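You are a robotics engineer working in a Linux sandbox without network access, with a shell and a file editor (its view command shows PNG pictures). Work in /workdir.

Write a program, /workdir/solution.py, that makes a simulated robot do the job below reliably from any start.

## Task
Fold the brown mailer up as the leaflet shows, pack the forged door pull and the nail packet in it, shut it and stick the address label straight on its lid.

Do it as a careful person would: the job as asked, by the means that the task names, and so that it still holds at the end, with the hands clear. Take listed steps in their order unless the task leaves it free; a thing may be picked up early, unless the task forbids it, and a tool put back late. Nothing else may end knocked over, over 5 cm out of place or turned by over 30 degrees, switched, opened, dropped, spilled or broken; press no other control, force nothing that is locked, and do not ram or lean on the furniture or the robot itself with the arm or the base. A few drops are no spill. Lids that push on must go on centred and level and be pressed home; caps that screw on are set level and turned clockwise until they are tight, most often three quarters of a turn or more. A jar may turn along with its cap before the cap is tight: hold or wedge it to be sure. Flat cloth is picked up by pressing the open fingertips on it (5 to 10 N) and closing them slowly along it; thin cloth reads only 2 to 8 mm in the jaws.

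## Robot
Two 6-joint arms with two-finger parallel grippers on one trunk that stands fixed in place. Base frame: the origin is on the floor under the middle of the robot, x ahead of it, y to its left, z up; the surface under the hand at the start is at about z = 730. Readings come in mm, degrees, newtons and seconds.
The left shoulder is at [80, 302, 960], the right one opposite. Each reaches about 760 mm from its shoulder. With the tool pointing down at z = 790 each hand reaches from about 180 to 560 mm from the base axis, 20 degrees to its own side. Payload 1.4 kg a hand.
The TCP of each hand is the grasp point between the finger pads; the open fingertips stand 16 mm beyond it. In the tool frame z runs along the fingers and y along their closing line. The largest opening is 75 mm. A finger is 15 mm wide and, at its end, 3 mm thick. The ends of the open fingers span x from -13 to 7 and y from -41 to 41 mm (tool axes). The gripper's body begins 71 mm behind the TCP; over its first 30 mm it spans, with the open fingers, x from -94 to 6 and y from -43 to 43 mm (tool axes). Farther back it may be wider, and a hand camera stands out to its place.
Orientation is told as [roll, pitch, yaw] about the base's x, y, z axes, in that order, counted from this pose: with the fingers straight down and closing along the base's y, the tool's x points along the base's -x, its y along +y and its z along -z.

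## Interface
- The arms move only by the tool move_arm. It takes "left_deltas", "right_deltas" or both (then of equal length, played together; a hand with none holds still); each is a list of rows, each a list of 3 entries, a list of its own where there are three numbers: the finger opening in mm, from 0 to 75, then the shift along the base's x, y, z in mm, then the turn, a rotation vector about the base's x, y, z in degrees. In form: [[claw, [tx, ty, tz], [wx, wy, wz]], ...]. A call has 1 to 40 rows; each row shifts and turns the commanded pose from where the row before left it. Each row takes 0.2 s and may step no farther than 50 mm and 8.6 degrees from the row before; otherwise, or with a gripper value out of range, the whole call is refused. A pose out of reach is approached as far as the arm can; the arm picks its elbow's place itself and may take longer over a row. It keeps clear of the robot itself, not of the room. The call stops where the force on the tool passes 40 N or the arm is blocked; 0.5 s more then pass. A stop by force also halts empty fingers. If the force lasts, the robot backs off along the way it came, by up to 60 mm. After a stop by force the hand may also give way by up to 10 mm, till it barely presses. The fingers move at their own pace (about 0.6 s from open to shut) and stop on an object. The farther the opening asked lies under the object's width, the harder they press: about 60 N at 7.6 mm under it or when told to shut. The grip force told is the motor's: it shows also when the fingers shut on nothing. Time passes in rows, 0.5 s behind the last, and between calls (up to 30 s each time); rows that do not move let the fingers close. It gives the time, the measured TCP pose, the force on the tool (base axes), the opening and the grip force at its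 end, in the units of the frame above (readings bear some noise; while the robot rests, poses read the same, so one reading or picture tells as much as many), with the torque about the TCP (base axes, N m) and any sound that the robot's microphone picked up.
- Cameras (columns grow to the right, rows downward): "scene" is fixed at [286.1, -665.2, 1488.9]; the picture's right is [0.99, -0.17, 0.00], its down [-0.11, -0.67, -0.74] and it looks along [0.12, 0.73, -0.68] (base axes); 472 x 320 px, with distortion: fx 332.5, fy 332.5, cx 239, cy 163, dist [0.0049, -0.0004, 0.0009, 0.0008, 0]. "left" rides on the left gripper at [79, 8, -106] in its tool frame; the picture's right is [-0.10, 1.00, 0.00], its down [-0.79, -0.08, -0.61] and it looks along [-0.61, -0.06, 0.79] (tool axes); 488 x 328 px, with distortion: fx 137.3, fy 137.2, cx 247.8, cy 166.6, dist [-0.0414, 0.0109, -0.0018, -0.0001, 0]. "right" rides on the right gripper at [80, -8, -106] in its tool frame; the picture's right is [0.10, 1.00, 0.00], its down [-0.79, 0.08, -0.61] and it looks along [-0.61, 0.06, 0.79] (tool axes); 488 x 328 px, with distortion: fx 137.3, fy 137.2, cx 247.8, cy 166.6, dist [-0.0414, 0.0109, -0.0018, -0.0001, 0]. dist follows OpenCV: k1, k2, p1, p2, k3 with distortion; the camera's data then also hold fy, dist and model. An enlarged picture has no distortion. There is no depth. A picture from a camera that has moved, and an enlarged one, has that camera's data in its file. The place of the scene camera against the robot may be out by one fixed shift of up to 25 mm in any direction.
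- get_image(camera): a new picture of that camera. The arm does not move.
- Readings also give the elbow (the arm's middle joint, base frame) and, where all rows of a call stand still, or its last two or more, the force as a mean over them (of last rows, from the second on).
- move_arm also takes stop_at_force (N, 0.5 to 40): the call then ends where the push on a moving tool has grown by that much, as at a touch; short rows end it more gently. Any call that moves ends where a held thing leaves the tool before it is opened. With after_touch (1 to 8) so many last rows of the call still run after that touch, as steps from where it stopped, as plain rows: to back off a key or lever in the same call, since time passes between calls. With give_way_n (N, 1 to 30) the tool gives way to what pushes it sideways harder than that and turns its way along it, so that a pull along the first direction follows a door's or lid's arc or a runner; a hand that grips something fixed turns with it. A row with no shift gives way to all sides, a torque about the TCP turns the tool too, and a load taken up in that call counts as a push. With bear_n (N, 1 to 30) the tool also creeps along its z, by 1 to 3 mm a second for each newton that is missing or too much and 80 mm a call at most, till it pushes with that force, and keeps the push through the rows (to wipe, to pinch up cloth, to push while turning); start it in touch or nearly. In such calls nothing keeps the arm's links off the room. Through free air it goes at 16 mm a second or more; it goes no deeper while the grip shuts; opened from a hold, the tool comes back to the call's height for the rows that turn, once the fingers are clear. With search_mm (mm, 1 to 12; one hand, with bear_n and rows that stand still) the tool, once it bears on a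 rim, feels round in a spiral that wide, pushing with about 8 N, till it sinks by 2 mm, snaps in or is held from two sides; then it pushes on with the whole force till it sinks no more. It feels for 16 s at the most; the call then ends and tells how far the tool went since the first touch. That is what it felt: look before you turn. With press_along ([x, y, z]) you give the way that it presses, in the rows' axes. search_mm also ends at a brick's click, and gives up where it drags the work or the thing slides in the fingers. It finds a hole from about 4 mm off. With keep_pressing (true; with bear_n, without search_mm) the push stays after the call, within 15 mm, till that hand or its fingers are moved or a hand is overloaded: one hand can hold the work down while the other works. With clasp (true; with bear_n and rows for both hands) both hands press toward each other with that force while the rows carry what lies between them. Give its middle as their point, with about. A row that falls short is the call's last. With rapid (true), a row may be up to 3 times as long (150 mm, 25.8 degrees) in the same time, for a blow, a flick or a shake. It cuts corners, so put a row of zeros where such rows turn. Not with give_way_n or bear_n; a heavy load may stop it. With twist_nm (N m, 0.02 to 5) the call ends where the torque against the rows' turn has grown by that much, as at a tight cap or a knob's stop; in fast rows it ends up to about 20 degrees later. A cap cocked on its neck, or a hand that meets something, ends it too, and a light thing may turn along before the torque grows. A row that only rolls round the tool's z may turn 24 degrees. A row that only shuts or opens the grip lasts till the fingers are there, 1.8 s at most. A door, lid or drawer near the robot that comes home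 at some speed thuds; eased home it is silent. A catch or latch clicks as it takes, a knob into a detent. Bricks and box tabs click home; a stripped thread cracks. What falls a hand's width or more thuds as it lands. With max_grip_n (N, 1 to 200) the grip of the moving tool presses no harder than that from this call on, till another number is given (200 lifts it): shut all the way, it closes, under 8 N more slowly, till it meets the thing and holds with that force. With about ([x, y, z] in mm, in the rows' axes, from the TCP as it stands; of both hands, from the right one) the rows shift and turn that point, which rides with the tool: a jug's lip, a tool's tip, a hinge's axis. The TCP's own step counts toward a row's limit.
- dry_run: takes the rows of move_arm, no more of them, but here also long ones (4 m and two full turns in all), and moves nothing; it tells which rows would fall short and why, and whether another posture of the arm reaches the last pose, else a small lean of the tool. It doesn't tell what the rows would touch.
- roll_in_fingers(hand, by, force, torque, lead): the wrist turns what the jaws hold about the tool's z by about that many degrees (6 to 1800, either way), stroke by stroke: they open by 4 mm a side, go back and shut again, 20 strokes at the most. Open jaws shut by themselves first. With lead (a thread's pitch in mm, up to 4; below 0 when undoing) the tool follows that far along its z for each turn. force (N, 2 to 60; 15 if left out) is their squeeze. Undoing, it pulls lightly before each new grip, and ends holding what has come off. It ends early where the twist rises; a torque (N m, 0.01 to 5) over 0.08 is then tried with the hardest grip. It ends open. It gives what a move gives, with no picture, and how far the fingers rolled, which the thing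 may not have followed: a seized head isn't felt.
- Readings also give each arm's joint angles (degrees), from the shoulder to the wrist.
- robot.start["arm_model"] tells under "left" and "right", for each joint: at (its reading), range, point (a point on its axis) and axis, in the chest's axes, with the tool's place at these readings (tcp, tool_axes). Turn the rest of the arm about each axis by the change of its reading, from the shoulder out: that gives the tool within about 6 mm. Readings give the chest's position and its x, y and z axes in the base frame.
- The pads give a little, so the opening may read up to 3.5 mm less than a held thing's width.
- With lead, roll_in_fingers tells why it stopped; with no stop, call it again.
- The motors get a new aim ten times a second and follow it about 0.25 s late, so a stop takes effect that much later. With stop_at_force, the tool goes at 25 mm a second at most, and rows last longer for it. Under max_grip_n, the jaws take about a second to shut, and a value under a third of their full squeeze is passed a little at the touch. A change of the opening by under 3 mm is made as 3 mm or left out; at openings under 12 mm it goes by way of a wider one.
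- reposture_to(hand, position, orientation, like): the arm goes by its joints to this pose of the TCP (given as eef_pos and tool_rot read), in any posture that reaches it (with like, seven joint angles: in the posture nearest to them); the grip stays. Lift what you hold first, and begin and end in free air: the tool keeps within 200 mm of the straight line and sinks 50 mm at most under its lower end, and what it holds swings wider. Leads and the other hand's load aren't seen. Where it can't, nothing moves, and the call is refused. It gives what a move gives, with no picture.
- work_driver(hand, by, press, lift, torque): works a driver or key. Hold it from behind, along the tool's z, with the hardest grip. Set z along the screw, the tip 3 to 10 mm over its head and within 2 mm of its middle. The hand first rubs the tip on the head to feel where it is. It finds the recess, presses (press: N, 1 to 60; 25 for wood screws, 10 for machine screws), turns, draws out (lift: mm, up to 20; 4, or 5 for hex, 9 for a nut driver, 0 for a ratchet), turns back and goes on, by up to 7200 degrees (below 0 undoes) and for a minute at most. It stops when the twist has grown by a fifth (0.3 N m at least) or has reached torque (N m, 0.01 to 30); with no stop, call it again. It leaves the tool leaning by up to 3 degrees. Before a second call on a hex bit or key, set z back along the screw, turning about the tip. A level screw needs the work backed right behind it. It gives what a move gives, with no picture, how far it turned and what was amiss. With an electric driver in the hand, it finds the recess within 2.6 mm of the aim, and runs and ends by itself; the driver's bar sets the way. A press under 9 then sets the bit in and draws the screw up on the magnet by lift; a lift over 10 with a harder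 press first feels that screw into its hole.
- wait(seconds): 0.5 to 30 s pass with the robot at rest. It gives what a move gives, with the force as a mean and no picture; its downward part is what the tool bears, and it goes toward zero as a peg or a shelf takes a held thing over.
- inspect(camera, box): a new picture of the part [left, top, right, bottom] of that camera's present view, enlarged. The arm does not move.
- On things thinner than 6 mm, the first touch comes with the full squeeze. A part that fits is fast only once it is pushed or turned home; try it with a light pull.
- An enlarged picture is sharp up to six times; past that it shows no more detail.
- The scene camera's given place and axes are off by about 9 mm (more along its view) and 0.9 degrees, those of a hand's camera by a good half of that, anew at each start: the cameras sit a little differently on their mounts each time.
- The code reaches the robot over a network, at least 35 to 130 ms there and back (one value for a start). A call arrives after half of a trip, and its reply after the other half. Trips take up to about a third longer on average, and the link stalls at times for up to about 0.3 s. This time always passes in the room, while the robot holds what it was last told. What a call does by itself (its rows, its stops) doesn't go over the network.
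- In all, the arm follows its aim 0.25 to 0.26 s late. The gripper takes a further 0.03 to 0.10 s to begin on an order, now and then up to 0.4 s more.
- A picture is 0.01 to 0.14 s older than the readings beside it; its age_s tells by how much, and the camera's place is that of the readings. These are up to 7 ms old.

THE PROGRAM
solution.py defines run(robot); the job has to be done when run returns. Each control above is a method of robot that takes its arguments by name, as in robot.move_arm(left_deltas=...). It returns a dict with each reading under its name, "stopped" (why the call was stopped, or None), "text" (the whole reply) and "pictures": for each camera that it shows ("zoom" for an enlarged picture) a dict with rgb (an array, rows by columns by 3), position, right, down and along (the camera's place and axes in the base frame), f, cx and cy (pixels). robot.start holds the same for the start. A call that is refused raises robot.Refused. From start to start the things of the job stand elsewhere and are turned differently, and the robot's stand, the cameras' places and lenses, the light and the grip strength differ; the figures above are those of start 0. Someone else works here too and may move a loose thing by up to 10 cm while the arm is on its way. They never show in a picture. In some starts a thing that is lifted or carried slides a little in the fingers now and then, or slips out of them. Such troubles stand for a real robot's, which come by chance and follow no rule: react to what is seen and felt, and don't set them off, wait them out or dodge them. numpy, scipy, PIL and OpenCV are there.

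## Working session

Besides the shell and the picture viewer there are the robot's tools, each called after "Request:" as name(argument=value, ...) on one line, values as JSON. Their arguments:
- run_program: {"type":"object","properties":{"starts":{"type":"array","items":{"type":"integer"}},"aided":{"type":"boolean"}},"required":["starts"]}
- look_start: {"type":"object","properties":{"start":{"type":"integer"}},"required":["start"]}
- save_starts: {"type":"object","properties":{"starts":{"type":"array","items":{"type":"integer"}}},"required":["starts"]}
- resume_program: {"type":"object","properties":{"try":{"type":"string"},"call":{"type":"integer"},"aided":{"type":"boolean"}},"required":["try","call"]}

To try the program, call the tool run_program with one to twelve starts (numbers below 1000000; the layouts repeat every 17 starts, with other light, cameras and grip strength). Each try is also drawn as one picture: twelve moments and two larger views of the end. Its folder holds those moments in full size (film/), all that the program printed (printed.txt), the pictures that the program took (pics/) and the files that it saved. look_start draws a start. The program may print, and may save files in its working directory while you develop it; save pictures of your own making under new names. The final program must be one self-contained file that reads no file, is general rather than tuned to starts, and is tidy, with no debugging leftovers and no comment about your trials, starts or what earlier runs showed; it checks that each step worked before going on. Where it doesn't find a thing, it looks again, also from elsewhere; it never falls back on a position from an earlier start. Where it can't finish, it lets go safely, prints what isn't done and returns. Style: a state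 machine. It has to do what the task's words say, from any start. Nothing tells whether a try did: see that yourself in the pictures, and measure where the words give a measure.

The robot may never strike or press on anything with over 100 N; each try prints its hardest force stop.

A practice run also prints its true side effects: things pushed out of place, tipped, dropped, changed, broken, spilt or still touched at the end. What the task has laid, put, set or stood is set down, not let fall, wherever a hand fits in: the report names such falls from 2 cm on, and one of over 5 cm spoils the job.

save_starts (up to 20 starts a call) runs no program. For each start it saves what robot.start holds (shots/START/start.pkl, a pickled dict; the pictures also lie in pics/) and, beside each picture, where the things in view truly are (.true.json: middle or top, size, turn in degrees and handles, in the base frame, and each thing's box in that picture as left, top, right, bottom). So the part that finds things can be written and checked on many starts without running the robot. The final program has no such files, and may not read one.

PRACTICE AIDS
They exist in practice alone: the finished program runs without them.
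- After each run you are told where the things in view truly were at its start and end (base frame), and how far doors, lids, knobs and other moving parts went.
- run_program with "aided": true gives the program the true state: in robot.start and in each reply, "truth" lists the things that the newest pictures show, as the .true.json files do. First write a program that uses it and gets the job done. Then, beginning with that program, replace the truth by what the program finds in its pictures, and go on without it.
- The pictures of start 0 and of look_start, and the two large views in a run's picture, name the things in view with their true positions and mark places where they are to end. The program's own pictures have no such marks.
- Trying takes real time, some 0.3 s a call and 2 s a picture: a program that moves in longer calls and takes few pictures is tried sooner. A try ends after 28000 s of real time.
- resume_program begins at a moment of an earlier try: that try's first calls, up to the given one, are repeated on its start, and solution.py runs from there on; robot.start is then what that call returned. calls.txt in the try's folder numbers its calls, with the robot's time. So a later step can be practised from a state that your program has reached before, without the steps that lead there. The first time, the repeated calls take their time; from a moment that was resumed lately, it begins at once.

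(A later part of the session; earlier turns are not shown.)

```bash
cd /workdir; cat src/i_poses.py; cat dev/h.py | head -120
```

```text
# ---------------------------------------------------------------- poses of the hands on the mailer

BESIDE = 24     # where a finger meets the front wall beside its notch

# All of them take the mailer's place P. On a side, they are given for +x; the place's mirror gives the other.

def arc(hinge, sense, radius, angle, off=0.0):
    """The point (across, up) that lies `off` the outer face of a panel, which is raised by `angle` about its hinge."""
    return (hinge + sense * (radius * cos(angle) + off * sin(angle)),
            CARD / 2 + radius * sin(angle) - off * cos(angle))


def poke(P, y, z, lean, x=0):
    """Shut fingers on the middle line, leaning along it."""
    return P.goal((x, y, z), lean=(0, lean))


def at_front(P, y, z):
    """Shut fingers on their way under the front wall. While they are far out, the hand is rolled to need less room."""
    return P.goal((BESIDE, y, z), lean=(0, -55), cam=np.interp(y, (-118, -76), (-40, 0)))


def tuck_edge(P, y, z, lean, claw):
    """The outer one of the open fingers at the tuck flap's edge."""
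    return P.goal((0, y, z), lean=(0, lean), claw=claw, finger=(0, 1))


def lid_edge(P, lid, out=0, push=0):
    """The outer one of the open fingers at a wing's edge, beside the tuck flap, with the lid raised by `lid`."""
    way = vec(-0.3, 0.95, 0)
    goal = P.goal(vec(-89, 199, 0) + out * way, lean=(4, 10), cam=8, claw=36, finger=(0, 1), push=-push * way)
    return P.swung(goal, (0, 105, CARD / 2), (1, 0, 0), lid)._replace(R=goal.R)


def lid_root(P, z):
    """Shut fingers on the flat back wall, in line with the push on the wing's edge."""
    return P.goal((-48, 76, z), lean=(0, -28))


def lid_raised(P, angle, length, pull=0):
    """The grip on the tuck flap that holds the back wall and the lid stretched out at this angle."""
    end = max(45, angle + 5)
    return P.goal((0, 54 + 153 * cos(angle) + length * cos(end), CARD / 2 + 153 * sin(angle) + length * sin(end)),
                  lean=(0, 90 - end), push=(0, pull * cos(angle), pull * sin(angle)))


def on_wall(P, sense, radius, angle, lean, x=0):
    """Shut fingers on the outer face of the front (-1) or back (1) wall."""
    return poke(P, *arc(54 * sense, sense, radius, angle, 3.5), sense * lean, x=x)


def clamp(P, z=14, claw=0, push=0, wall=90, x=-40, lean=-25, cam=180):
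    """The jaws astride the front wall, z up from its hinge."""
    return P.goal((x + (z - 14) * tan(lean), -54 - z * cos(wall), z), lean=(lean, wall - 90), cam=cam, claw=claw,
                  push=(0, 0, -push))


def on_ear(P, wall, stand, angle, radius=38):
    """Shut fingers on the outer face of an ear, whose wall stands at `stand` degrees."""
    sense, height = (-1, 14) if wall == 'front' else (1, np.interp(angle, (10, 90, 145), (20, 15, 8)))
    at = folded(wall + ' ear+', (85 + radius, sense * (54 + height), -4), {wall: stand, wall + ' ear+': angle})
    return by_ear(P, wall, at)


def by_ear(P, wall, at):
    return P.goal(at, lean=(40, -22), cam=-120) if wall == 'front' else P.goal(at, lean=(32, -20), cam=-150)


def on_side(P, x, z, lean, claw=0, toward=-24):
    """The inner finger on a side flap."""
    return P.goal((x, -14, z), lean=(lean, toward), cam=-90, claw=claw, finger=(-1, 0))


def astride_side(P, z, claw, push=0):
    return P.goal((85, -10, z), lean=(np.interp(z, (25, 65), (0, 20)), -22), cam=-90, claw=claw, push=(0, 0, -push))


def on_side_top(P, z, push=0):
    return P.goal((81, -3, z), lean=(32, -8), claw=40, push=(0, 0, -push))


def with_lid(P, goal, lid):
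    """A goal that is given for an upright lid, with the lid leaning forward by `lid` degrees."""
    return P.swung(goal, (0, 54, 52.3), (1, 0, 0), lid)


def wing_grip(P, lid, wing, claw, out=0):
    goal = P.goal((99 + out, 54, 112), lean=(38, 0), claw=claw)
    return with_lid(P, P.swung(goal, (77.3, 54, 0), (0, 0, -1), wing), lid)


def wing_clip(P, lid, x, claw, behind):
    """The jaws astride both the lid and its folded wing."""
    return with_lid(P, P.goal((x, 54 + behind - claw / 2, 114), lean=(40, 0), claw=claw), lid)


def tuck_grip(P, lid, tuck, claw, out=0, aside=0):
    goal = P.goal((30 + aside + out * sin(40), 54, 175 + out * cos(40)), lean=(40, 0), claw=claw)
    return with_lid(P, P.swung(goal, (0, 54, 156.8), (1, 0, 0), tuck), lid)


def on_tuck(P, lid, tuck, off=0, lean=35):
    """Open jaws over the fold between lid and tuck flap: one finger on the flap's face, the other on the lid."""
    angles, claw = {'back': 90, 'lid': lid, 'tuck': tuck}, 38
    near = folded('tuck', (0, 233.5, -CARD / 2 - off), angles)
    far = folded('lid', grid([0], np.arange(150, 210), [-5]), angles)
    rise = (far[abs(norm(far - near) - claw).argmin()] - near)[2]
    tilt = max(10, np.degrees(np.arcsin(np.clip(rise / claw, 0, 1)))) if lid > 56 else 10
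    return P.goal(near, lean=(lean, -tilt), claw=claw, finger=(0, -1))


def on_lid(P, lid, push=0):
    return P.goal(folded('lid', (0, 172, -5), {'back': 90, 'lid': lid}), lean=(30, -18), claw=50, finger=(0, 1),
                  push=(0, 0, -push))


def backstop(P, y, z):
    """Shut fingers on the table behind the back wall."""
    return P.goal((10, y, z), lean=(-35, 10), cam=180)


# The farthest poses of each stage, in pairs that are taken together: of the hand that works, and of the other.

def label_pinch(L, pinch, out, z, claw=0):
    """Fingers above and below the corner of the label that overhangs its feeder."""
    R = L.axes @ Rz(pinch.turn) @ Rx(-90 - pinch.slope) @ Rz(180) * [1, L.mirror, 1]
    return Goal(L.world((32 + out * sin(pinch.turn), -12 - out * cos(pinch.turn), z)), R, claw, vec(1, 0, 16), ZERO)


def label_lay(P, pinch, height, claw=0, back=0, out=0):
    """The held label over the shut lid, its free end lowest."""
    R = P.axes @ Ry(-25) @ Rx(-10 * cos(pinch.turn)) @ Rz(pinch.turn) @ Rx(-90) @ Rz(180) * [1, P.mirror, 1]
    return Goal(P.world((28 + back, -11, LID + height)) - out * R[:, 2], R, claw, vec(1, 0, 16), ZERO)


def hanging(points, height):
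    """Points in the box's frame, raised onto the label as it hangs from fingers at this height over the lid."""
    return points * [1, 1, 0] + np.multiply.outer(LID + height - (28 - points[..., 0]) * tan(32), UP)


def dab(P, x, height, push=0):
    return P.goal((x, 1, LID + height), lean=(-30, 0), cam=180, claw=24, push=(0, 0, -push))


def wall_poses(P):
    hold = poke(P, 5, 2, -20)
    return [(lid_root(P, 2), lid_edge(P, 0, 10)), (lid_root(P, 2), lid_edge(P, 54)),
            (hold, tuck_edge(P, 262, 7, 38, 50)), (hold, lid_raised(P, 90, 20)),
            (hold, tuck_edge(P, 238, 6, 45, 50)), (hold, poke(P, 200, 50, 52)), (hold, poke(P, 100, 14, 55)),
            (hold, tuck_edge(P, 150, 200, 25, 50)),
            (at_front(P, -128, 38), poke(P, 170, 80, 10)), *[(at_front(P, y, 8), poke(P, 170, 3, 10)) for y in (-118, -97, -76)],
            (on_wall(P, -1, 43, 160, 22, BESIDE), poke(P, 22, 2, 40, x=BESIDE)),
            (poke(P, -58, 0, -32), on_wall(P, 1, 43, 160, 22))]


def side_poses(P):
    work = [on_ear(P, wall, 90, angle) for wall in ('front', 'back') for angle in (-50, 45, 145)]
    work += [on_side(P, 215, 45, 45, 0, -12), on_side(P, 205, 12, 50, 0, -12), on_side(P, 172, 10, 55, 0, -12),
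             on_side(P, 92, 85, 50), on_side(P, 60, 18, 0, 50), astride_side(P, 25, 40), astride_side(P, 68, 40),
             on_side_top(P, 55)]
    return [(goal, clamp(P, 80 if k == 0 else 14)) for k, goal in enumerate(work)]


def wing_poses(P):
    work = [*[wing_grip(P, lid, 0, 44, 50) for lid in (-14, 4)], *[wing_grip(P, -4, wing, 0) for wing in (0, 60, 118)],
            wing_grip(P, -4, 68, 24, 36), wing_clip(P, 0, 44, 28, 2), wing_clip(P, 0, 135, 40, 9)]
    return [(goal, clamp(P, 28)) for goal in work]


def tuck_poses(P):
    work = [tuck_grip(P, 0, 0, 44, aside=90), tuck_grip(P, 0, 0, 0), tuck_grip(P, -15, 95, 0),
            tuck_grip(P, -10, 55, 24, 60)]
    return [(goal, clamp(P, 28)) for goal in work]


def shut_poses(P):
    return [(on_tuck(P, -8, 55, 25, 25), clamp(P, 100, x=-160)), (on_tuck(P, 52, 74), backstop(P, 85, 40)),
            (on_tuck(P, 60, 114), backstop(P, 66, 0)), (on_lid(P, 90), backstop(P, 66, 0))]


# ================= dev harness (not part of the final program) =================
import pickle, traceback, os, time
HOOK = True; RIG = []; JOBS = []
np.set_printoptions(precision=1, suppress=True, linewidth=200)
class Pk(pickle.Pickler):
    def persistent_id(s, o):
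        if isinstance(o, Spy): return '@'
        if isinstance(o, type) and globals().get(o.__name__) is o: return o.__name__
class Unpk(pickle.Unpickler):
    spy = None
    def persistent_load(s, k): return s.spy if k == '@' else globals()[k]
def short(name): return name.replace('brown mailer ', '')
class Spy:
    def __init__(s, robot):
        s.r = robot; s.start = robot.start; s.Refused = robot.Refused; s.n = 0; s.truth = {}; s.log = []; s.looks = []; s.moves = []; s.truth0 = None; s.last = robot.start; s.tag = ''; s.note(robot.start); s.out = open('trace.txt', 'w')
    def note(s, r):
        for t in r.get('truth', []): s.truth[short(t['name'])] = t
        if s.tag in ('', 'survey'): s.truth0 = s.truth.get('brown mailer')
    def __getattr__(s, name):
        f = getattr(s.r, name)
        def call(**k):
            s.n += 1; cmd = dict(RIG[0].command) if RIG else None; r = f(**k)
            if name == 'move_arm': s.moves.append(dict(n=s.n, cmd=cmd, k=k, tag=s.tag, r={a: b for a, b in r.items() if a not in ('pictures', 'truth', 'text')}))
            if r.get('pictures'):
                s.note(r); s.log.append(dict(n=s.n, tag=s.tag, cam=k.get('camera'), pic=list(r['pictures'].values())[0], truth=r.get('truth'), all=dict(s.truth), state={a: b for a, b in s.last.items() if a not in ('pictures', 'truth', 'text', 'arm_model')}))
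            elif 't' in r:
                s.last = r; fr = [f for f in traceback.extract_stack() if f.filename == traceback.extract_stack()[-1].filename and JOB0 < f.lineno < JOB1]
                print(s.n, f"{r['t']:.0f}s", name, '/'.join(f'{f.name}:{f.lineno - JOB0}' for f in fr[-2:]), *[f"{h[0]}F{np.round(r[h + '_wrist_force']).astype(int)} g{r[h + '_gripper_width']}" for h in HANDS], r.get('heard', ''), r['stopped'] or '', file=s.out, flush=True)
                if SNAP and any(f.name == SNAP[0] and SNAP[1] <= f.lineno - JOB0 <= SNAP[2] for f in fr): snap()
            return r
        return call
def log(*a): print(*a, file=SPY.out, flush=True)
def snap():
    job = JOBS[0]; P = job.place(); old = {k: t.get('now') for k, t in SPY.truth.items()}
    for c in SNAP[3:]: job.eyes.take(c, P.world(grid((-150, 150), (-70, 100), (0, 120))))
    t = SPY.truth['brown mailer']; log(f'#{SPY.n}', np.array(t['centre'][:2]), t['yaw'], *[f'{k}:{t["now"]:.0f}' for k, t in SPY.truth.items() if t.get('now') is not None and abs(t['now'] - (old.get(k) or 0)) > 1.5], 'tips', *[P.local(job.rig.tip(h)).round().astype(int) for h in HANDS])
def peek(job, tag, at):
    job.eyes.take('scene', at + grid((-70, 70), (-70, 70), (-20, 40))); t = SPY.truth['address label']; b = SPY.truth['brown mailer']; B = Place(b['centre'], b['yaw'])
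    log(f'#{SPY.n}', tag, t['centre'], t['yaw'], 'box', B.local(t['centre']), round(wrap(t['yaw'] - b['yaw'])), 'tilt', t['tilt'], np.array(t['foot_top_z']) - 730)
TRUE = {'front': 'front wall', 'back': 'back wall', 'lid': 'lid', 'tuck': 'tuck flap'}
for mark, sd in (('+', 'right'), ('-', 'left')): TRUE.update({k + mark: f'{sd} {v}' for k, v in {'front ear': 'front ear', 'back ear': 'back ear', 'wing': 'lid wing', 'outer': 'outer wall', 'top': 'wall top', 'inner': 'inner wall'}.items()})
def true_shape(T, gauge):
    A, B = gauge; t = T['brown mailer']
    return np.r_[B.world(A.local(t['centre']))[:2], wrap(t['yaw'] + B.yaw - A.yaw), [T.get(TRUE[n], {}).get('now', 0) for n in NAMES[1:]]]
def brief(shape): return f'({shape[0]:.0f},{shape[1]:.0f},{shape[2]:.0f}) ' + ' '.join(f"{''.join(w[0] for w in n.split())}{n[-1] if n[-1] in '+-' else n[1]}{shape[AT[n]]:.0f}" for n in NAMES[1:] if abs(shape[AT[n]]) > 2.5)
REAL = Tracker.estimate
def estimate(self, views, guess, moved, slide, clear):
    if not hasattr(self, 'gauge'): t = SPY.truth0; self.gauge = Place(t['centre'], t['yaw']), Place(self.eyes.flat(), self.eyes.flat()[2])
    true = true_shape(SPY.truth, self.gauge); fr = [f for f in traceback.extract_stack() if JOB0 < f.lineno < JOB1 and f.filename == traceback.extract_stack()[-1].filename]
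    fit = REAL(self, views, guess, moved, slide, clear); miss = np.r_[(fit.shape - true)[:2], wrap(fit.shape - true)[2:]]
    SPY.looks.append(dict(n=SPY.n, where='/'.join(f'{f.name}:{f.lineno - JOB0}' for f in fr[1:-1]), before=self.shape.copy(), guess=guess.copy(), expected=moved, locked=set(self.locked), slide=slide, true=true.copy(), got=fit.shape.copy(), share=fit.share(), tilt=SPY.truth['brown mailer']['tilt'], unknowns=self.eyes.unknowns, wood=self.eyes.wood, loads=[v.load for v in views]))
    miss[[AT[n] for n in self.locked]] = 0; bad = abs(miss) > np.r_[7, 7, 3, np.full(len(miss) - 3, 18)]
    log(f'#{SPY.n}', fr[-2].name, brief(true), f'ERR {miss[:3]} {fit.share():.2f}', *[f'{n}:{miss[AT[n]]:.0f}' for n in NAMES[1:] if abs(miss[AT[n]]) > 6 and n not in self.locked], 'BAD' * int(bad.any()))
    if TRUTH: fit.shape = np.where(bad | (TRUTH == 1), true, fit.shape); fit.found = fit.expected
    return fit
if HOOK: Tracker.estimate = estimate
def save(job, state):
    with open(f'ck_{SPY.n}.pkl', 'wb') as f: Pk(f).dump(dict(job=job, state=state, n=SPY.n, truth=SPY.truth, start={k: v for k, v in SPY.start.items() if k != 'truth'}))
    log(f'== {state} @{SPY.n} cpu {time.process_time() - T0:.0f}')
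def load(path, spy=None):
    with open(path, 'rb') as f: u = Unpk(f); u.spy = spy; return u.load()
def run(robot):
    global SPY, T0
    SPY = spy = Spy(robot); T0 = time.process_time(); w0 = time.time(); state = None
    try:
        if RESUME:
            ck = load(f'/workdir/runs/{RESUME[0]}/ck_{RESUME[1]}.pkl', spy); job, state = ck['job'], ck['state']
            spy.n, spy.truth, spy.start = ck['n'], ck['truth'], ck['start']; spy.tag = state; spy.truth0 = ck['truth']['brown mailer']; spy.last = job.rig.state
            if not hasattr(job.eyes, 'lenses'): job.eyes.lenses = {}; [job.eyes.take(c) for c in (*HANDS, 'scene')]
            if not hasattr(job.tracker, 'locked') and job.tracker: job.tracker.locked = set()
            if not hasattr(job, 'unsure'): job.unsure = False
            if not hasattr(job.eyes, 'cameras'): job.eyes.cameras = CAMERAS
            state = GOTO or state
            for f in os.listdir(f'/workdir/runs/{RESUME[0]}'):
                if f.startswith('ck_') and int(f[3:-4]) <= spy.n: open(f, 'wb').write(open(f'/workdir/runs/{RESUME[0]}/{f}', 'rb').read())
        else:
            job = Job(spy); state = job.FIRST
        RIG.append(job.rig); JOBS.append(job)
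        while state and state not in (STOP, 'done') and job.attempt < TRIES:
            save(job, state); spy.tag = state; state = job.step(state)
        save(job, state)
    except Exception as e:
        t = ''.join(traceback.format_exception(e)[-3:]) if not isinstance(e, Trouble) else f'TROUBLE #{spy.n} {state}: {e} {[(f.name, f.lineno - JOB0) for f in traceback.extract_tb(e.__traceback__) if JOB0 < f.lineno < JOB1]}'
        print(t); log(t)
    finally:
        print(f'{state} @{spy.n} cpu {time.process_time() - T0:.0f} wall {time.time() - w0:.0f}'); pickle.dump(spy.log, open('log.pkl', 'wb')); pickle.dump(spy.moves, open('moves.pkl', 'wb')); pickle.dump(spy.looks, open('looks.pkl', 'wb'))
```

```bash
cd /workdir; for s in 0 2 12; do grep == runs/083_start$s/trace.txt | tail -12 | tr '\n' ';'; echo; done
```

```text
== ears @379 cpu 90;== side_wall @442 cpu 104;== pack @490 cpu 109;== pack @515 cpu 121;== wing @540 cpu 136;== wing @578 cpu 144;== tuck @628 cpu 156;== shut @669 cpu 170;== shut @723 cpu 190;== shut @765 cpu 205;== shut @806 cpu 219;== shut @819 cpu 230;
== ears @390 cpu 98;== side_wall @452 cpu 114;== pack @514 cpu 130;== pack @553 cpu 150;== wing @578 cpu 167;== wing @616 cpu 176;== tuck @652 cpu 185;== shut @693 cpu 202;== shut @747 cpu 228;== shut @789 cpu 246;== shut @831 cpu 264;== shut @873 cpu 282;
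== ears @357 cpu 93;== side_wall @413 cpu 110;== pack @457 cpu 118;== pack @494 cpu 141;== wing @518 cpu 161;== wing @552 cpu 170;== tuck @584 cpu 178;== shut @621 cpu 196;== shut @668 cpu 228;== shut @680 cpu 250;== shut @692 cpu 272;== shut @699 cpu 305;
```

```bash
cd /workdir; ./tr 083_start0 669 724; echo; ./tr 083_start2 693 748; echo;  ./tr 083_start12 621 669
```

```text
#669 watch (413,89,-92) fr90 ba90 li-3 tu50 fe+90 be+90 w+96 o+90 t+81 i+98 fe-90 be-90 w-94 o-90 t-84 i-95 ERR [0.4 -1.4 0.2] 0.74;== shut @669 cpu 170;#672 watch (413,89,-92) fr90 ba90 li-3 tu50 fe+90 be+90 w+96 o+90 t+81 i+98 fe-90 be-90 w-94 o-90 t-84 i-95 ERR [0.5 -1.5 0.1] 0.74;673 carry:156/retire:175 lF[0 0 2] g74.9 rF[1 1 -1] g74.9;674 take_wall:178/approach:172 lF[-2 -3 -1] g74.9 rF[-5 -8 -1] g33.9;675 carry:157/take_wall:179 lF[-2 -3 -1] g74.9 rF[-2 -4 1] g33.9;676 carry:157/take_wall:180 lF[-2 -3 -1] g74.9 rF[0 -2 2] g33.9;677 carry:157/take_wall:181 lF[-2 -3 0] g74.9 rF[-1 -4 4] g2.4;678 station:108/carry:158 lF[-2 -2 0] g74.9 rF[3 7 4] g2.4;679 carry:161/leave_wall:185 lF[0 -2 0] g74.9 rF[4 7 5] g2.4;680 carry:161/leave_wall:186 lF[-2 -2 -1] g74.9 rF[1 1 2] g30.4;681 carry:161/leave_wall:187 lF[-2 -1 1] g74.9 rF[-1 1 -4] g30.4;682 watch:68/face:77 lF[-1 -2 -1] g74.9 rF[3 4 1] g74.9;683 watch:68/face:77 lF[-6 2 -2] g74.9 rF[3 3 0] g74.9;#686 watch (379,46,-90) fr90 ba90 tu50 fe+90 be+90 w+96 o+90 t+81 i+98 fe-90 be-90 w-94 o-90 t-84 i-95 ERR [1.3 -0.2 0.3] 0.77;687 approach:171/retire:175 lF[4 3 2] g74.9 rF[1 2 0] g74.9;688 shut:599/approach:172 lF[3 3 0] g74.9 rF[-8 -6 -1] g38.1;689 shut:600 lF[2 3 0] g74.9 rF[5 5 1] g38.1;690 shut:601 lF[2 2 0] g74.9 rF[6 4 2] g37.8;691 shut:601 lF[3 1 0] g74.9 rF[5 4 2] g38.1;692 shut:602 lF[3 2 0] g74.9 rF[0 -1 5] g38.1;#695 shut (379,46,-90) fr90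 ba92 li54 tu61 fe+90 be+90 w+96 o+90 t+81 i+98 fe-90 be-90 w-94 o-90 t-84 i-95 ERR [-0.3 1.8 0.3] 0.58 tuck:7;696 shut:604 lF[-8 2 1] g0.0 rF[-2 -2 4] g38.1;697 shut:605 lF[7 -2 -2] g0.0 rF[-1 -1 4] g38.1;698 shut:605 lF[-1 1 11] g0.0 rF[0 -2 4] g38.1;699 shut:605 lF[-2 2 15] g0.0 rF[-1 -1 4] g38.1;700 shut:606 lF[-2 2 16] g0.0 rF[1 3 0] g38.1;701 shut:606 lF[-2 3 15] g0.0 rF[-9 -6 4] g38.1;702 shut:606 lF[-1 3 15] g0.0 rF[-10 -5 3] g38.1;#705 shut (379,46,-90) fr90 ba92 li67 tu74 fe+90 be+90 w+96 o+90 t+81 i+98 fe-90 be-90 w-94 o-90 t-84 i-95 ERR [0.4 1.9 0.2] 0.59;706 shut:608 lF[-1 3 16] g0.0 rF[-7 -3 3] g38.1;707 shut:608 lF[0 2 15] g0.0 rF[-9 -5 3] g38.1;708 shut:608 lF[0 2 16] g0.0 rF[-11 -4 3] g38.1;#711 shut (379,46,-90) fr90 ba92 li76 tu52 fe+90 be+90 w+96 o+90 t+81 i+98 fe-90 be-90 w-94 o-90 t-84 i-95 ERR [-0.6 2.7 0.4] 0.38 lid:-10 tuck:47 BAD;712 shut:611 lF[0 2 15] g0.0 rF[-6 0 10] g38.1;713 shut:612 lF[0 3 16] g0.0 rF[-9 -8 26] g50.4;714 shut:613 lF[7 -4 -2] g0.0 rF[-8 -6 26] g50.4;715 wait shut:614 lF[6 -3 -2] g0.0 rF[-8 -6 26] g50.8;716 shut:615 lF[7 -3 0] g0.0 rF[-1 1 -3] g50.0;717 watch:68/face:77 lF[4 -2 -1] g0.0 rF[-1 -1 -3] g74.9;718 watch:68/face:77 lF[-2 0 -3] g74.9 rF[0 0 -3] g74.9;#721 watch (387,49,-91) fr91 ba92 li53 tu51 fe+90 be+90 w+96 o+90 t+81 i+98 fe-90 be-90 w-94 o-90 t-84 i-95 ERR [0.2 0.2 0.5] 0.62 tuck:-9;TROUBLE shut the lid does not stay shut;722 let_go:88 lF[2 -2 -2] g74.9 rF[0 0 -1] g74.9;723 let_go:88 lF[2 -1 -2] g74.9 rF[1 0 -1] g74.9;== shut @723 cpu 190;724 watch:68/face:77 lF[2 -1 -1] g74.9 rF[0 0 -4] g74.9;

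#693 watch (419,82,-90) fr90 ba90 li-3 tu48 fe+90 be+90 w+93 o+90 t+81 i+98 fe-90 be-90 w-96 o-90 t-81 i-98 ERR [-1.3 -2.7 0.1] 0.72;== shut @693 cpu 202;#696 watch (419,82,-90) fr90 ba90 li-3 tu48 fe+90 be+90 w+93 o+90 t+81 i+98 fe-90 be-90 w-96 o-90 t-81 i-98 ERR [-1.4 -2.6 0.2] 0.71;697 carry:156/retire:175 lF[-5 -4 -3] g74.8 rF[2 2 -2] g74.8;698 take_wall:178/approach:172 lF[-4 -3 -3] g74.8 rF[-8 -8 0] g34.3;699 carry:157/take_wall:179 lF[-3 -4 -3] g74.8 rF[1 0 2] g34.3;700 carry:157/take_wall:180 lF[-3 -4 -2] g74.8 rF[-2 -4 2] g34.3;701 carry:157/take_wall:181 lF[-3 -3 -1] g74.8 rF[-1 -3 2] g2.4;702 station:108/carry:158 lF[-2 -3 0] g74.8 rF[5 6 4] g2.4;703 carry:161/leave_wall:185 lF[-3 -2 -1] g74.8 rF[4 4 4] g2.4;704 carry:161/leave_wall:186 lF[-1 -3 -2] g74.8 rF[-3 -4 0] g30.4;705 carry:161/leave_wall:187 lF[-3 -2 -1] g74.8 rF[0 2 -3] g30.4;706 watch:68/face:77 lF[-2 -3 -1] g74.8 rF[0 1 -3] g75.0;707 watch:68/face:77 lF[1 0 2] g74.8 rF[1 2 -2] g75.0;#710 watch (380,44,-90) fr90 ba90 li-3 tu48 fe+90 be+90 w+93 o+90 t+81 i+98 fe-90 be-90 w-96 o-90 t-81 i-98 ERR [0. -3.8 -0.1] 0.73;711 approach:171/retire:175 lF[-1 -2 -2] g74.8 rF[1 2 -1] g75.0;712 shut:599/approach:172 lF[-1 -2 -3] g74.8 rF[-3 -2 1] g38.1;713 shut:600 lF[-2 -2 -3] g74.8 rF[8 5 1] g38.1;714 shut:601 lF[0 -2 -2] g74.8 rF[7 4 0] g38.1;715 shut:601 lF[-1 -1 -2] g74.8 rF[5 2 1] g38.1;716 shut:602 lF[-1 -1 -1] g74.8 rF[0 -1 4] g38.1;#719 shut (380,44,-90) fr90 ba92 li50 tu70 fe+90 be+90 w+93 o+90 t+81 i+98 fe-90 be-90 w-96 o-90 t-81 i-98 ERR [-2. -2.9 0.5] 0.65;720 shut:604 lF[-1 0 2] g0.0 rF[-1 -1 2] g38.1;721 shut:605 lF[0 0 2] g0.0 rF[-1 -1 3] g38.1;722 shut:605 lF[0 1 13] g0.0 rF[0 -1 4] g38.1;723 shut:605 lF[-2 4 20] g0.0 rF[0 -2 3] g38.1;724 shut:606 lF[2 3 19] g0.0 rF[2 3 1] g38.1;725 shut:606 lF[2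 3 19] g0.0 rF[-8 -6 2] g38.3;726 shut:606 lF[2 4 19] g0.0 rF[-8 -6 4] g38.5;#729 shut (381,44,-90) fr90 ba92 li59 tu91 fe+90 be+90 w+93 o+90 t+81 i+98 fe-90 be-90 w-96 o-90 t-81 i-98 ERR [-0.4 -1.9 0.5] 0.69;730 shut:608 lF[2 2 21] g0.0 rF[-8 -6 4] g38.5;731 shut:608 lF[2 3 20] g0.0 rF[-9 -5 4] g38.5;732 shut:608 lF[0 3 19] g0.0 rF[-9 -5 3] g38.7;#735 shut (381,44,-90) fr90 ba92 li64 tu98 fe+90 be+90 w+93 o+90 t+81 i+98 fe-90 be-90 w-96 o-90 t-81 i-98 ERR [-0.9 -2.6 -0.2] 0.69;736 shut:611 lF[2 4 19] g0.0 rF[-9 -5 15] g36.5;737 shut:612 lF[2 4 19] g0.0 rF[-7 -6 24] g50.6;738 shut:613 lF[8 -2 -2] g0.0 rF[-8 -6 23] g50.6;739 wait shut:614 lF[7 -2 -1] g0.0 rF[-6 -5 23] g50.8;740 shut:615 lF[4 -2 -2] g0.0 rF[0 1 -3] g50.6;741 watch:68/face:77 lF[5 -3 -2] g0.0 rF[0 -1 -4] g75.0;742 watch:68/face:77 lF[6 -2 0] g74.6 rF[0 0 -3] g75.0;#745 watch (386,45,-91) fr91 ba92 li53 tu57 fe+90 be+90 w+93 o+90 t+81 i+98 fe-90 be-90 w-96 o-90 t-81 i-98 ERR [-1.9 -2.1 0.3] 0.67;TROUBLE shut the lid does not stay shut;746 let_go:88 lF[-6 1 -1] g74.6 rF[0 1 -3] g75.0;747 let_go:88 lF[-4 2 -1] g74.6 rF[2 4 0] g75.0;== shut @747 cpu 228;748 watch:68/face:77 lF[-5 1 -1] g74.6 rF[0 0 -3] g75.0;

#621 watch (417,84,-90) fr90 ba90 li-3 tu50 fe+90 be+90 w+94 o+89 t+92 i+87 fe-90 be-90 w-98 o-90 t-82 i-97 ERR [-2.3 -2.3 0.6] 0.67;== shut @621 cpu 196;#623 watch (417,84,-90) fr90 ba90 li-3 tu50 fe+90 be+90 w+94 o+89 t+92 i+87 fe-90 be-90 w-98 o-90 t-82 i-97 ERR [-2.3 -2.4 0.7] 0.66;624 carry:156/retire:175 lF[-4 -5 -3] g75.0 rF[1 2 -1] g75.0;625 take_wall:178/approach:172 lF[-4 -4 -2] g75.0 rF[-6 -8 0] g33.9;626 carry:157/take_wall:179 lF[-3 -4 -3] g75.0 rF[-6 -6 1] g33.9;627 carry:157/take_wall:180 lF[-4 -3 -2] g75.0 rF[-3 -4 2] g33.9;628 carry:157/take_wall:181 lF[-3 -3 -2] g75.0 rF[3 4 2] g2.5;629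 station:108/carry:158 lF[1 1 1] g75.0 rF[4 7 4] g2.5;630 carry:161/leave_wall:185 lF[0 1 2] g75.0 rF[4 6 3] g2.5;631 carry:161/leave_wall:186 lF[1 1 2] g75.0 rF[1 2 1] g30.5;632 carry:161/leave_wall:187 lF[0 2 1] g75.0 rF[1 0 -2] g30.5;633 watch:68/face:77 lF[0 0 1] g75.0 rF[0 1 -3] g74.8;634 watch:68/face:77 lF[2 1 1] g75.0 rF[1 0 -2] g74.8;#636 watch (394,53,-91) fr90 ba90 tu50 fe+90 be+90 w+94 o+89 t+92 i+87 fe-90 be-90 w-98 o-90 t-82 i-97 ERR [0.1 -2. 0.8] 0.75;637 shut:599/approach:172 lF[1 -1 1] g75.0 rF[0 1 2] g37.8;638 shut:600 lF[1 1 1] g75.0 rF[8 6 2] g37.8;639 shut:601 lF[1 -1 1] g75.0 rF[6 4 1] g37.7;640 shut:601 lF[0 0 1] g75.0 rF[5 3 1] g37.7;641 shut:602 lF[0 0 1] g75.0 rF[-1 -2 5] g37.8;#643 shut (395,54,-91) fr90 ba92 li52 tu72 fe+90 be+90 w+94 o+90 t+92 i+87 fe-90 be-90 w-98 o-90 t-82 i-97 ERR [-3.5 -2.1 -0. ] 0.57;644 shut:604 lF[-8 3 1] g0.0 rF[-1 -3 4] g37.8;645 shut:605 lF[8 -2 -3] g0.0 rF[0 -2 4] g37.8;646 shut:605 lF[-6 3 12] g0.0 rF[-2 -3 5] g37.8;647 shut:605 lF[-5 3 14] g0.0 rF[-1 -2 4] g37.8;648 shut:606 lF[-2 4 14] g0.0 rF[1 3 0] g38.0;649 shut:606 lF[-2 3 13] g0.0 rF[-8 -5 3] g38.1;650 shut:606 lF[-2 3 13] g0.0 rF[-10 -5 3] g38.1;#652 shut (395,54,-91) fr90 ba92 li63 tu85 fe+90 be+90 w+94 o+90 t+92 i+87 fe-90 be-90 w-98 o-90 t-82 i-97 ERR [-2.3 -2. 0.1] 0.69;653 shut:608 lF[-1 4 13] g0.0 rF[-9 -5 4] g38.1;654 shut:608 lF[-1 4 15] g0.0 rF[-10 -4 3] g38.2;655 shut:608 lF[-2 3 13] g0.0 rF[-12 -4 5] g38.2;#657 shut (395,54,-91) fr90 ba92 li64 tu95 fe+90 be+90 w+94 o+90 t+92 i+87 fe-90 be-90 w-98 o-90 t-82 i-97 ERR [-3.4 -4.1 -0.3] 0.53;658 shut:611 lF[0 3 13] g0.0 rF[-11 -7 15] g38.3;659 shut:612 lF[0 4 13] g0.0 rF[-8 -7 25] g50.7;660 shut:613 lF[0 -2 -4] g0.0 rF[-8 -7 26] g50.8;661 wait shut:614 lF[0 -2 -2] g0.0 rF[-6 -6 25] g51.0;662 shut:615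 lF[1 0 -1] g0.0 rF[0 1 -3] g50.3;663 watch:68/face:77 lF[1 -1 -2] g0.0 rF[1 1 -3] g75.0;664 watch:68/face:77 lF[7 -3 0] g75.0 rF[1 1 -3] g75.0;#666 watch (403,54,-93) fr91 ba92 li52 tu56 fe+90 be+90 w+94 o+90 t+92 i+87 fe-90 be-90 w-98 o-90 t-82 i-97 ERR [-3.5 -0.5 0.2] 0.73;TROUBLE shut the lid does not stay shut;667 let_go:88 lF[-6 2 0] g75.0 rF[2 2 -3] g75.0;668 let_go:88 lF[-6 2 -1] g75.0 rF[1 0 -2] g75.0;== shut @668 cpu 228;669 watch:68/face:77 lF[-5 1 -1] g75.0 rF[0 0 -4] g75.0;
```

```bash
cd /workdir; for r in runs/08[0-3]_start* runs/07[6-9]_start*; do [ -f $r/trace.txt ] && echo "$r $(grep -E '^#[0-9]+ shut ' $r/trace.txt | head -3 | sed -E 's/^#[0-9]+ shut //; s/fr[0-9]+ ba[0-9]+ //; s/fe\+.*ERR//; s/ +/ /g' | tr '\n' ';') $(grep -c 'TROUBLE shut' $r/trace.txt)"; done | grep li; cat src/d_mailer.py | head -60
```

```text
runs/081_start3 (414,-46,-64) li48 tu71 [-1.4 2.8 0.6] 0.72 front:9 ;(416,-44,-64) li57 tu92 [-0.5 2.9 0.4] 0.57 front:9 ;(416,-44,-64) li61 tu103 [0.2 2.3 0.3] 0.63 front:9 ; 0
runs/081_start5 (380,43,-90) li51 tu71 [ 1.4 -0.5 0.9] 0.75 ;(380,43,-90) li59 tu94 [ 3.1 -0.5 0.7] 0.68 ;(381,42,-89) li53 tu64 [ 1.4 -0.3 0.3] 0.76 ; 1
runs/081_start7 (403,41,-89) li49 tu74 [-1.3 -0. -0.3] 0.72 front:11 ;(403,42,-89) li58 tu91 [ 1.3 -0.9 -0.1] 0.59 front:10 ;(403,42,-89) li62 tu100 [ 2.2 -1.6 -0.5] 0.73 front:10 ; 0
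runs/083_start0 (379,46,-90) li54 tu61 [-0.3 1.8 0.3] 0.58 tuck:7 ;(379,46,-90) li67 tu74 [0.4 1.9 0.2] 0.59 ;(379,46,-90) li76 tu52 [-0.6 2.7 0.4] 0.38 lid:-10 tuck:47 BAD; 5
runs/083_start1 (381,44,-89) li50 tu72 [0.5 1.6 0.1] 0.75 ;(382,44,-89) li59 tu92 [ 1.2 1.4 -0.2] 0.66 ;(382,44,-89) li60 tu106 [ 1.2 -0.1 -0.2] 0.63 ; 0
runs/083_start11 (378,42,-90) li52 tu70 [1.1 1.9 0.7] 0.74 ;(379,42,-90) li61 tu89 [1.7 0.3 0. ] 0.75 ;(380,42,-89) li64 tu103 [ 1.4 0.1 -0.7] 0.77 ; 0
runs/083_start12 (395,54,-91) li52 tu72 [-3.5 -2.1 -0. ] 0.57 ;(395,54,-91) li63 tu85 [-2.3 -2. 0.1] 0.69 ;(395,54,-91) li64 tu95 [-3.4 -4.1 -0.3] 0.53 ; 5
runs/083_start16 (380,42,-90) li52 tu68 [-0.7 2.1 0.5] 0.68 ;(380,42,-90) li58 tu98 [ 1. 1.2 -0.2] 0.70 ;(381,42,-90) li54 tu66 [-1.6 1.3 0.8] 0.68 ; 1
runs/083_start2 (380,44,-90) li50 tu70 [-2. -2.9 0.5] 0.65 ;(381,44,-90) li59 tu91 [-0.4 -1.9 0.5] 0.69 ;(381,44,-90) li64 tu98 [-0.9 -2.6 -0.2] 0.69 ; 5
runs/083_start4 (375,44,-90) li48 tu72 [-0.2 1.1 0.2] 0.78 ;(375,44,-90) li57 tu94 [ 1.5 -0.7 -0.3] 0.69 ;(375,44,-90) li58 tu104 [ 1.2 -0.1 -0.2] 0.59 ; 0
runs/083_start8 (382,57,-90) li50 tu70 [0.6 0.2 0.9] 0.69 ;(382,57,-90) li60 tu93 [ 2. -0.7 0. ] 0.70 ;(382,57,-90) li61 tu102 [ 1.1 -0.8 -0.3] 0.66 ; 0
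runs/077_start0 (380,42,-90) li50 tu72 fe+90 be+90 w+97 o+90 t+81 i+98 fe-90 be-90 w-96 o-90 t-81 i-98 ;(380,42,-90) li59 tu95 fe+90 be+90 w+97 o+90 t+81 i+98 fe-90 be-90 w-96 o-90 t-81 i-98 ;(380,42,-90) li61 tu101 fe+90 be+90 w+97 o+90 t+81 i+98 fe-90 be-90 w-96 o-90 t-81 i-98 ; 0
runs/077_start8 (380,63,-90) li52 tu68 fe+90 be+90 w+96 o+90 t+81 i+98 fe-90 be-90 w-97 o-90 t-92 i-87 ;(381,63,-90) li62 tu85 fe+90 be+90 w+96 o+90 t+81 i+98 fe-90 be-90 w-97 o-90 t-92 i-87 ;(381,63,-90) li64 tu97 fe+90 be+90 w+96 o+90 t+81 i+98 fe-90 be-90 w-97 o-90 t-92 i-87 ; 0


# ---------------------------------------------------------------- the mailer

def both(*half):
    return vec(*half, *[(-x, y) for x, y in half[::-1]])


# In its own frame the blank lies flat, x along the long walls and y toward the lid. For each panel: the one
# that it hangs on, the way it points, how far out its hinge lies, and its outline.
Panel = namedtuple('Panel', 'parent way hinge outline')
CARD, LID = 2.6, 53
EAR = vec((85, 57.3), (131, 57.3), (134.7, 61), (134.7, 87), (110.5, 100.7), (85, 103))
PANELS = {
    'base': Panel(None, ZERO, 0, both((88.2, -54), (88.2, 54))),
    'front': Panel('base', vec(0, -1, 0), 54, both((0.1, -94.3), (7.6, -97.4), (10.7, -105), (85, -105), (85, -54))),
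    'back': Panel('base', vec(0, 1, 0), 54, both((85, 54), (85, 105))),
    'lid': Panel('back', vec(0, 1, 0), 105, both((77.3, 105), (77.3, 209.5))),
    'tuck': Panel('lid', vec(0, 1, 0), 209.5,
                  both((72.5, 209.5), (72.5, 233), (71, 241), (66.6, 247.4), (60, 251.8), (52.5, 253.3)))}
PANELS.update({
    name + mark: Panel(parent.replace('*', mark), vec(sign, 0, 0), hinge, vec(*outline) * [sign, 1])
    for sign, mark in ((1, '+'), (-1, '-')) for name, parent, hinge, outline in (
        ('front ear', 'front', 85, EAR * [1, -1]), ('back ear', 'back', 85, EAR),
        ('wing', 'lid', 77.3, [(77.3, 107.3), (85, 109), (97.5, 118), (108, 132), (118.7, 151), (118.7, 187.5),
                               (77.3, 201.5)]),
        ('outer', 'base', 88.2, [(88.2, -55.3), (139.4, -55.3), (139.4, 55.3), (88.2, 55.3)]),
        ('top', 'outer*', 139.4, [(139.4, -51.3), (146, -51), (146, 51), (139.4, 51.3)]),
        ('inner', 'top*', 146, [(146, -51), (195, -48), (195, 48), (146, 51)]))})
NAMES = list(PANELS)
# A shape is the mailer's x, y and yaw, and then the angle of each hinge.
AT = {name: index for index, name in enumerate(['x', 'y', 'yaw', *NAMES[1:]])}


def shape_of(**values):
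    return vec(*[values.get(name, 0) for name in AT])


def frames(shape):
    """Axes and origins of all panels: they take points of the flat blank, z from the card's middle, into the room."""
    R = [Rz(shape[..., 2])]
    t = [shape[..., :3] * [1, 1, 0] + (TABLE + CARD / 2) * UP]
    for name in NAMES[1:]:
        parent, way, hinge, _ = PANELS[name]
        k = NAMES.index(parent)
        R.append(R[k] @ about(np.cross(way, UP), shape[..., AT[name]]))
        t.append(t[k] + (R[k] - R[-1]) @ (hinge * way))
    return np.stack(R, -3), np.stack(t, -2)


def placed(shape, panels, points):
    R, t = frames(shape)
    return apply(R[..., panels, :, :], points) + t[..., panels, :]


def folded(panel, points, angles):
    """Where points of one panel lie in the mailer's frame at these hinge angles."""
    return placed(shape_of(**angles), NAMES.index(panel), np.asarray(points, float)) - TABLE * UP
```

```bash
cd /workdir; ls runs/083_start2; tail -25 runs/083_start1/printed.txt
```

```text
calls.txt
ck_0.pkl
ck_136.pkl
ck_189.pkl
ck_211.pkl
ck_267.pkl
ck_342.pkl
ck_390.pkl
ck_452.pkl
ck_48.pkl
ck_514.pkl
ck_553.pkl
ck_578.pkl
ck_616.pkl
ck_652.pkl
ck_693.pkl
ck_747.pkl
ck_789.pkl
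ck_831.pkl
ck_873.pkl
film
film.png
log.pkl
looks.pkl
moves.pkl
pics
printed.txt
solution.py
trace.txt
done @769 cpu 216 wall 2258
```

```bash
cd /workdir; cat pv; grep -E '^#[0-9]+ shut ' runs/083_start16/trace.txt | cut -c1-50;  grep -E '^#[0-9]+ shut ' runs/081_start5/trace.txt | cut -c1-50; ls runs/083_start0/pics | sed -n '1,400p' | tail -62 | head -24 | tr '\n' ' '
```

```text
#!/usr/bin/env python3
"""./pv RUN cols scale calls... : montage of logged pictures (a call number, or a-b)"""
import sys,pickle,numpy as np,cv2
from PIL import Image
L=pickle.load(open(f'/workdir/runs/{sys.argv[1]}/log.pkl','rb')); cols,sc=int(sys.argv[2]),float(sys.argv[3]); ims=[]
for a in sys.argv[4:]:
    lo,hi=int(a.split('-')[0]),int(a.split('-')[-1])
    for l in L:
        if lo<=l['n']<=hi:
            im=cv2.resize(l['pic']['rgb'],(int(488*sc),int(328*sc)),interpolation=cv2.INTER_AREA if sc<1 else cv2.INTER_CUBIC); cv2.putText(im,f"{l['n']} {l['cam']}",(3,14),0,.45,(255,255,0),1); ims.append(im)
while len(ims)%cols: ims.append(ims[0]*0)
Image.fromarray(np.vstack([np.hstack(ims[k:k+cols]) for k in range(0,len(ims),cols)])).save('/workdir/v/m.png')
#760 shut (380,42,-90) fr90 ba92 li52 tu68 fe+90 b
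#770 shut (380,42,-90) fr90 ba92 li58 tu98 fe+90 b
#791 shut (381,42,-90) fr90 ba91 li54 tu66 fe+90 b
#801 shut (381,42,-90) fr90 ba92 li59 tu101 fe+90 
#807 shut (381,42,-90) fr90 ba92 li61 tu111 fe+90 
#688 shut (380,43,-90) fr90 ba92 li51 tu71 fe+90 b
#698 shut (380,43,-90) fr90 ba92 li59 tu94 fe+90 b
#719 shut (381,42,-89) fr90 ba91 li53 tu64 fe+90 b
#730 shut (381,42,-89) fr90 ba91 li60 tu95 fe+90 b
#736 shut (381,42,-89) fr90 ba91 li61 tu105 fe+90 
615_zoom.json 615_zoom.png 627_zoom.json 627_zoom.png 628_zoom.json 628_zoom.png 629_zoom.json 629_zoom.png 630_zoom.json 630_zoom.png 631_zoom.json 631_zoom.png 632_zoom.json 632_zoom.png 645_zoom.json 645_zoom.png 646_zoom.json 646_zoom.png 647_zoom.json 647_zoom.png 653_zoom.json 653_zoom.png 654_zoom.json 654_zoom.png 
```

```bash
cd /workdir; ./tr 083_start16 768 792 | sed -E 's/fe\+90[^E]*ERR//g'; ./pv 083_start0 3 0.9 693-695 703-705 709-711
```

```text
#770 shut (380,42,-90) fr90 ba92 li58 tu98  [1. 1.2 -0.2] 0.70;771 shut:608 lF[1 3 12] g0.0 rF[-8 -4 4] g38.4;772 shut:608 lF[0 2 13] g0.0 rF[-10 -5 3] g38.4;773 shut:608 lF[-1 2 4] g0.0 rF[-1 0 2] g38.4 stopped in row 2 (right hand): the held thing left the tool; the commanded pose is now the measured one;TROUBLE shut stopped in row 2 (right hand): the held thing left the tool; the commanded pose is now the measured one;774 let_go:88 lF[-1 0 4] g0.0 rF[2 4 0] g56.6;775 let_go:90 lF[-1 2 4] g0.0 rF[3 5 -2] g56.3;776 let_go:88 lF[5 -2 -3] g0.0 rF[2 1 -2] g56.3;777 let_go:90 lF[1 -1 -4] g0.0 rF[1 2 -1] g56.3;== shut @777 cpu 196;778 watch:68/face:77 lF[1 -1 -3] g0.0 rF[0 0 -3] g74.9;779 watch:68/face:77 lF[6 -2 0] g74.6 rF[0 1 -3] g74.9;#782 watch (381,42,-90) fr90 ba92 li35 tu61  [-2.1 -0.5 0.5] 0.64;783 approach:171/retire:175 lF[6 4 1] g74.6 rF[0 2 -2] g74.9;784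 shut:599/approach:172 lF[4 5 2] g74.6 rF[-5 -5 0] g38.1;785 shut:600 lF[4 4 1] g74.6 rF[-1 0 3] g38.1;786 shut:601 lF[2 4 2] g74.6 rF[6 4 0] g38.1;787 shut:601 lF[4 3 1] g74.6 rF[5 3 1] g38.1;788 shut:602 lF[3 3 1] g74.6 rF[-4 -3 3] g38.1;#791 shut (381,42,-90) fr90 ba91 li54 tu66  [-1.6 1.3 0.8] 0.68;792 shut:604 lF[-7 3 2] g0.0 rF[-1 -2 2] g38.1;
```

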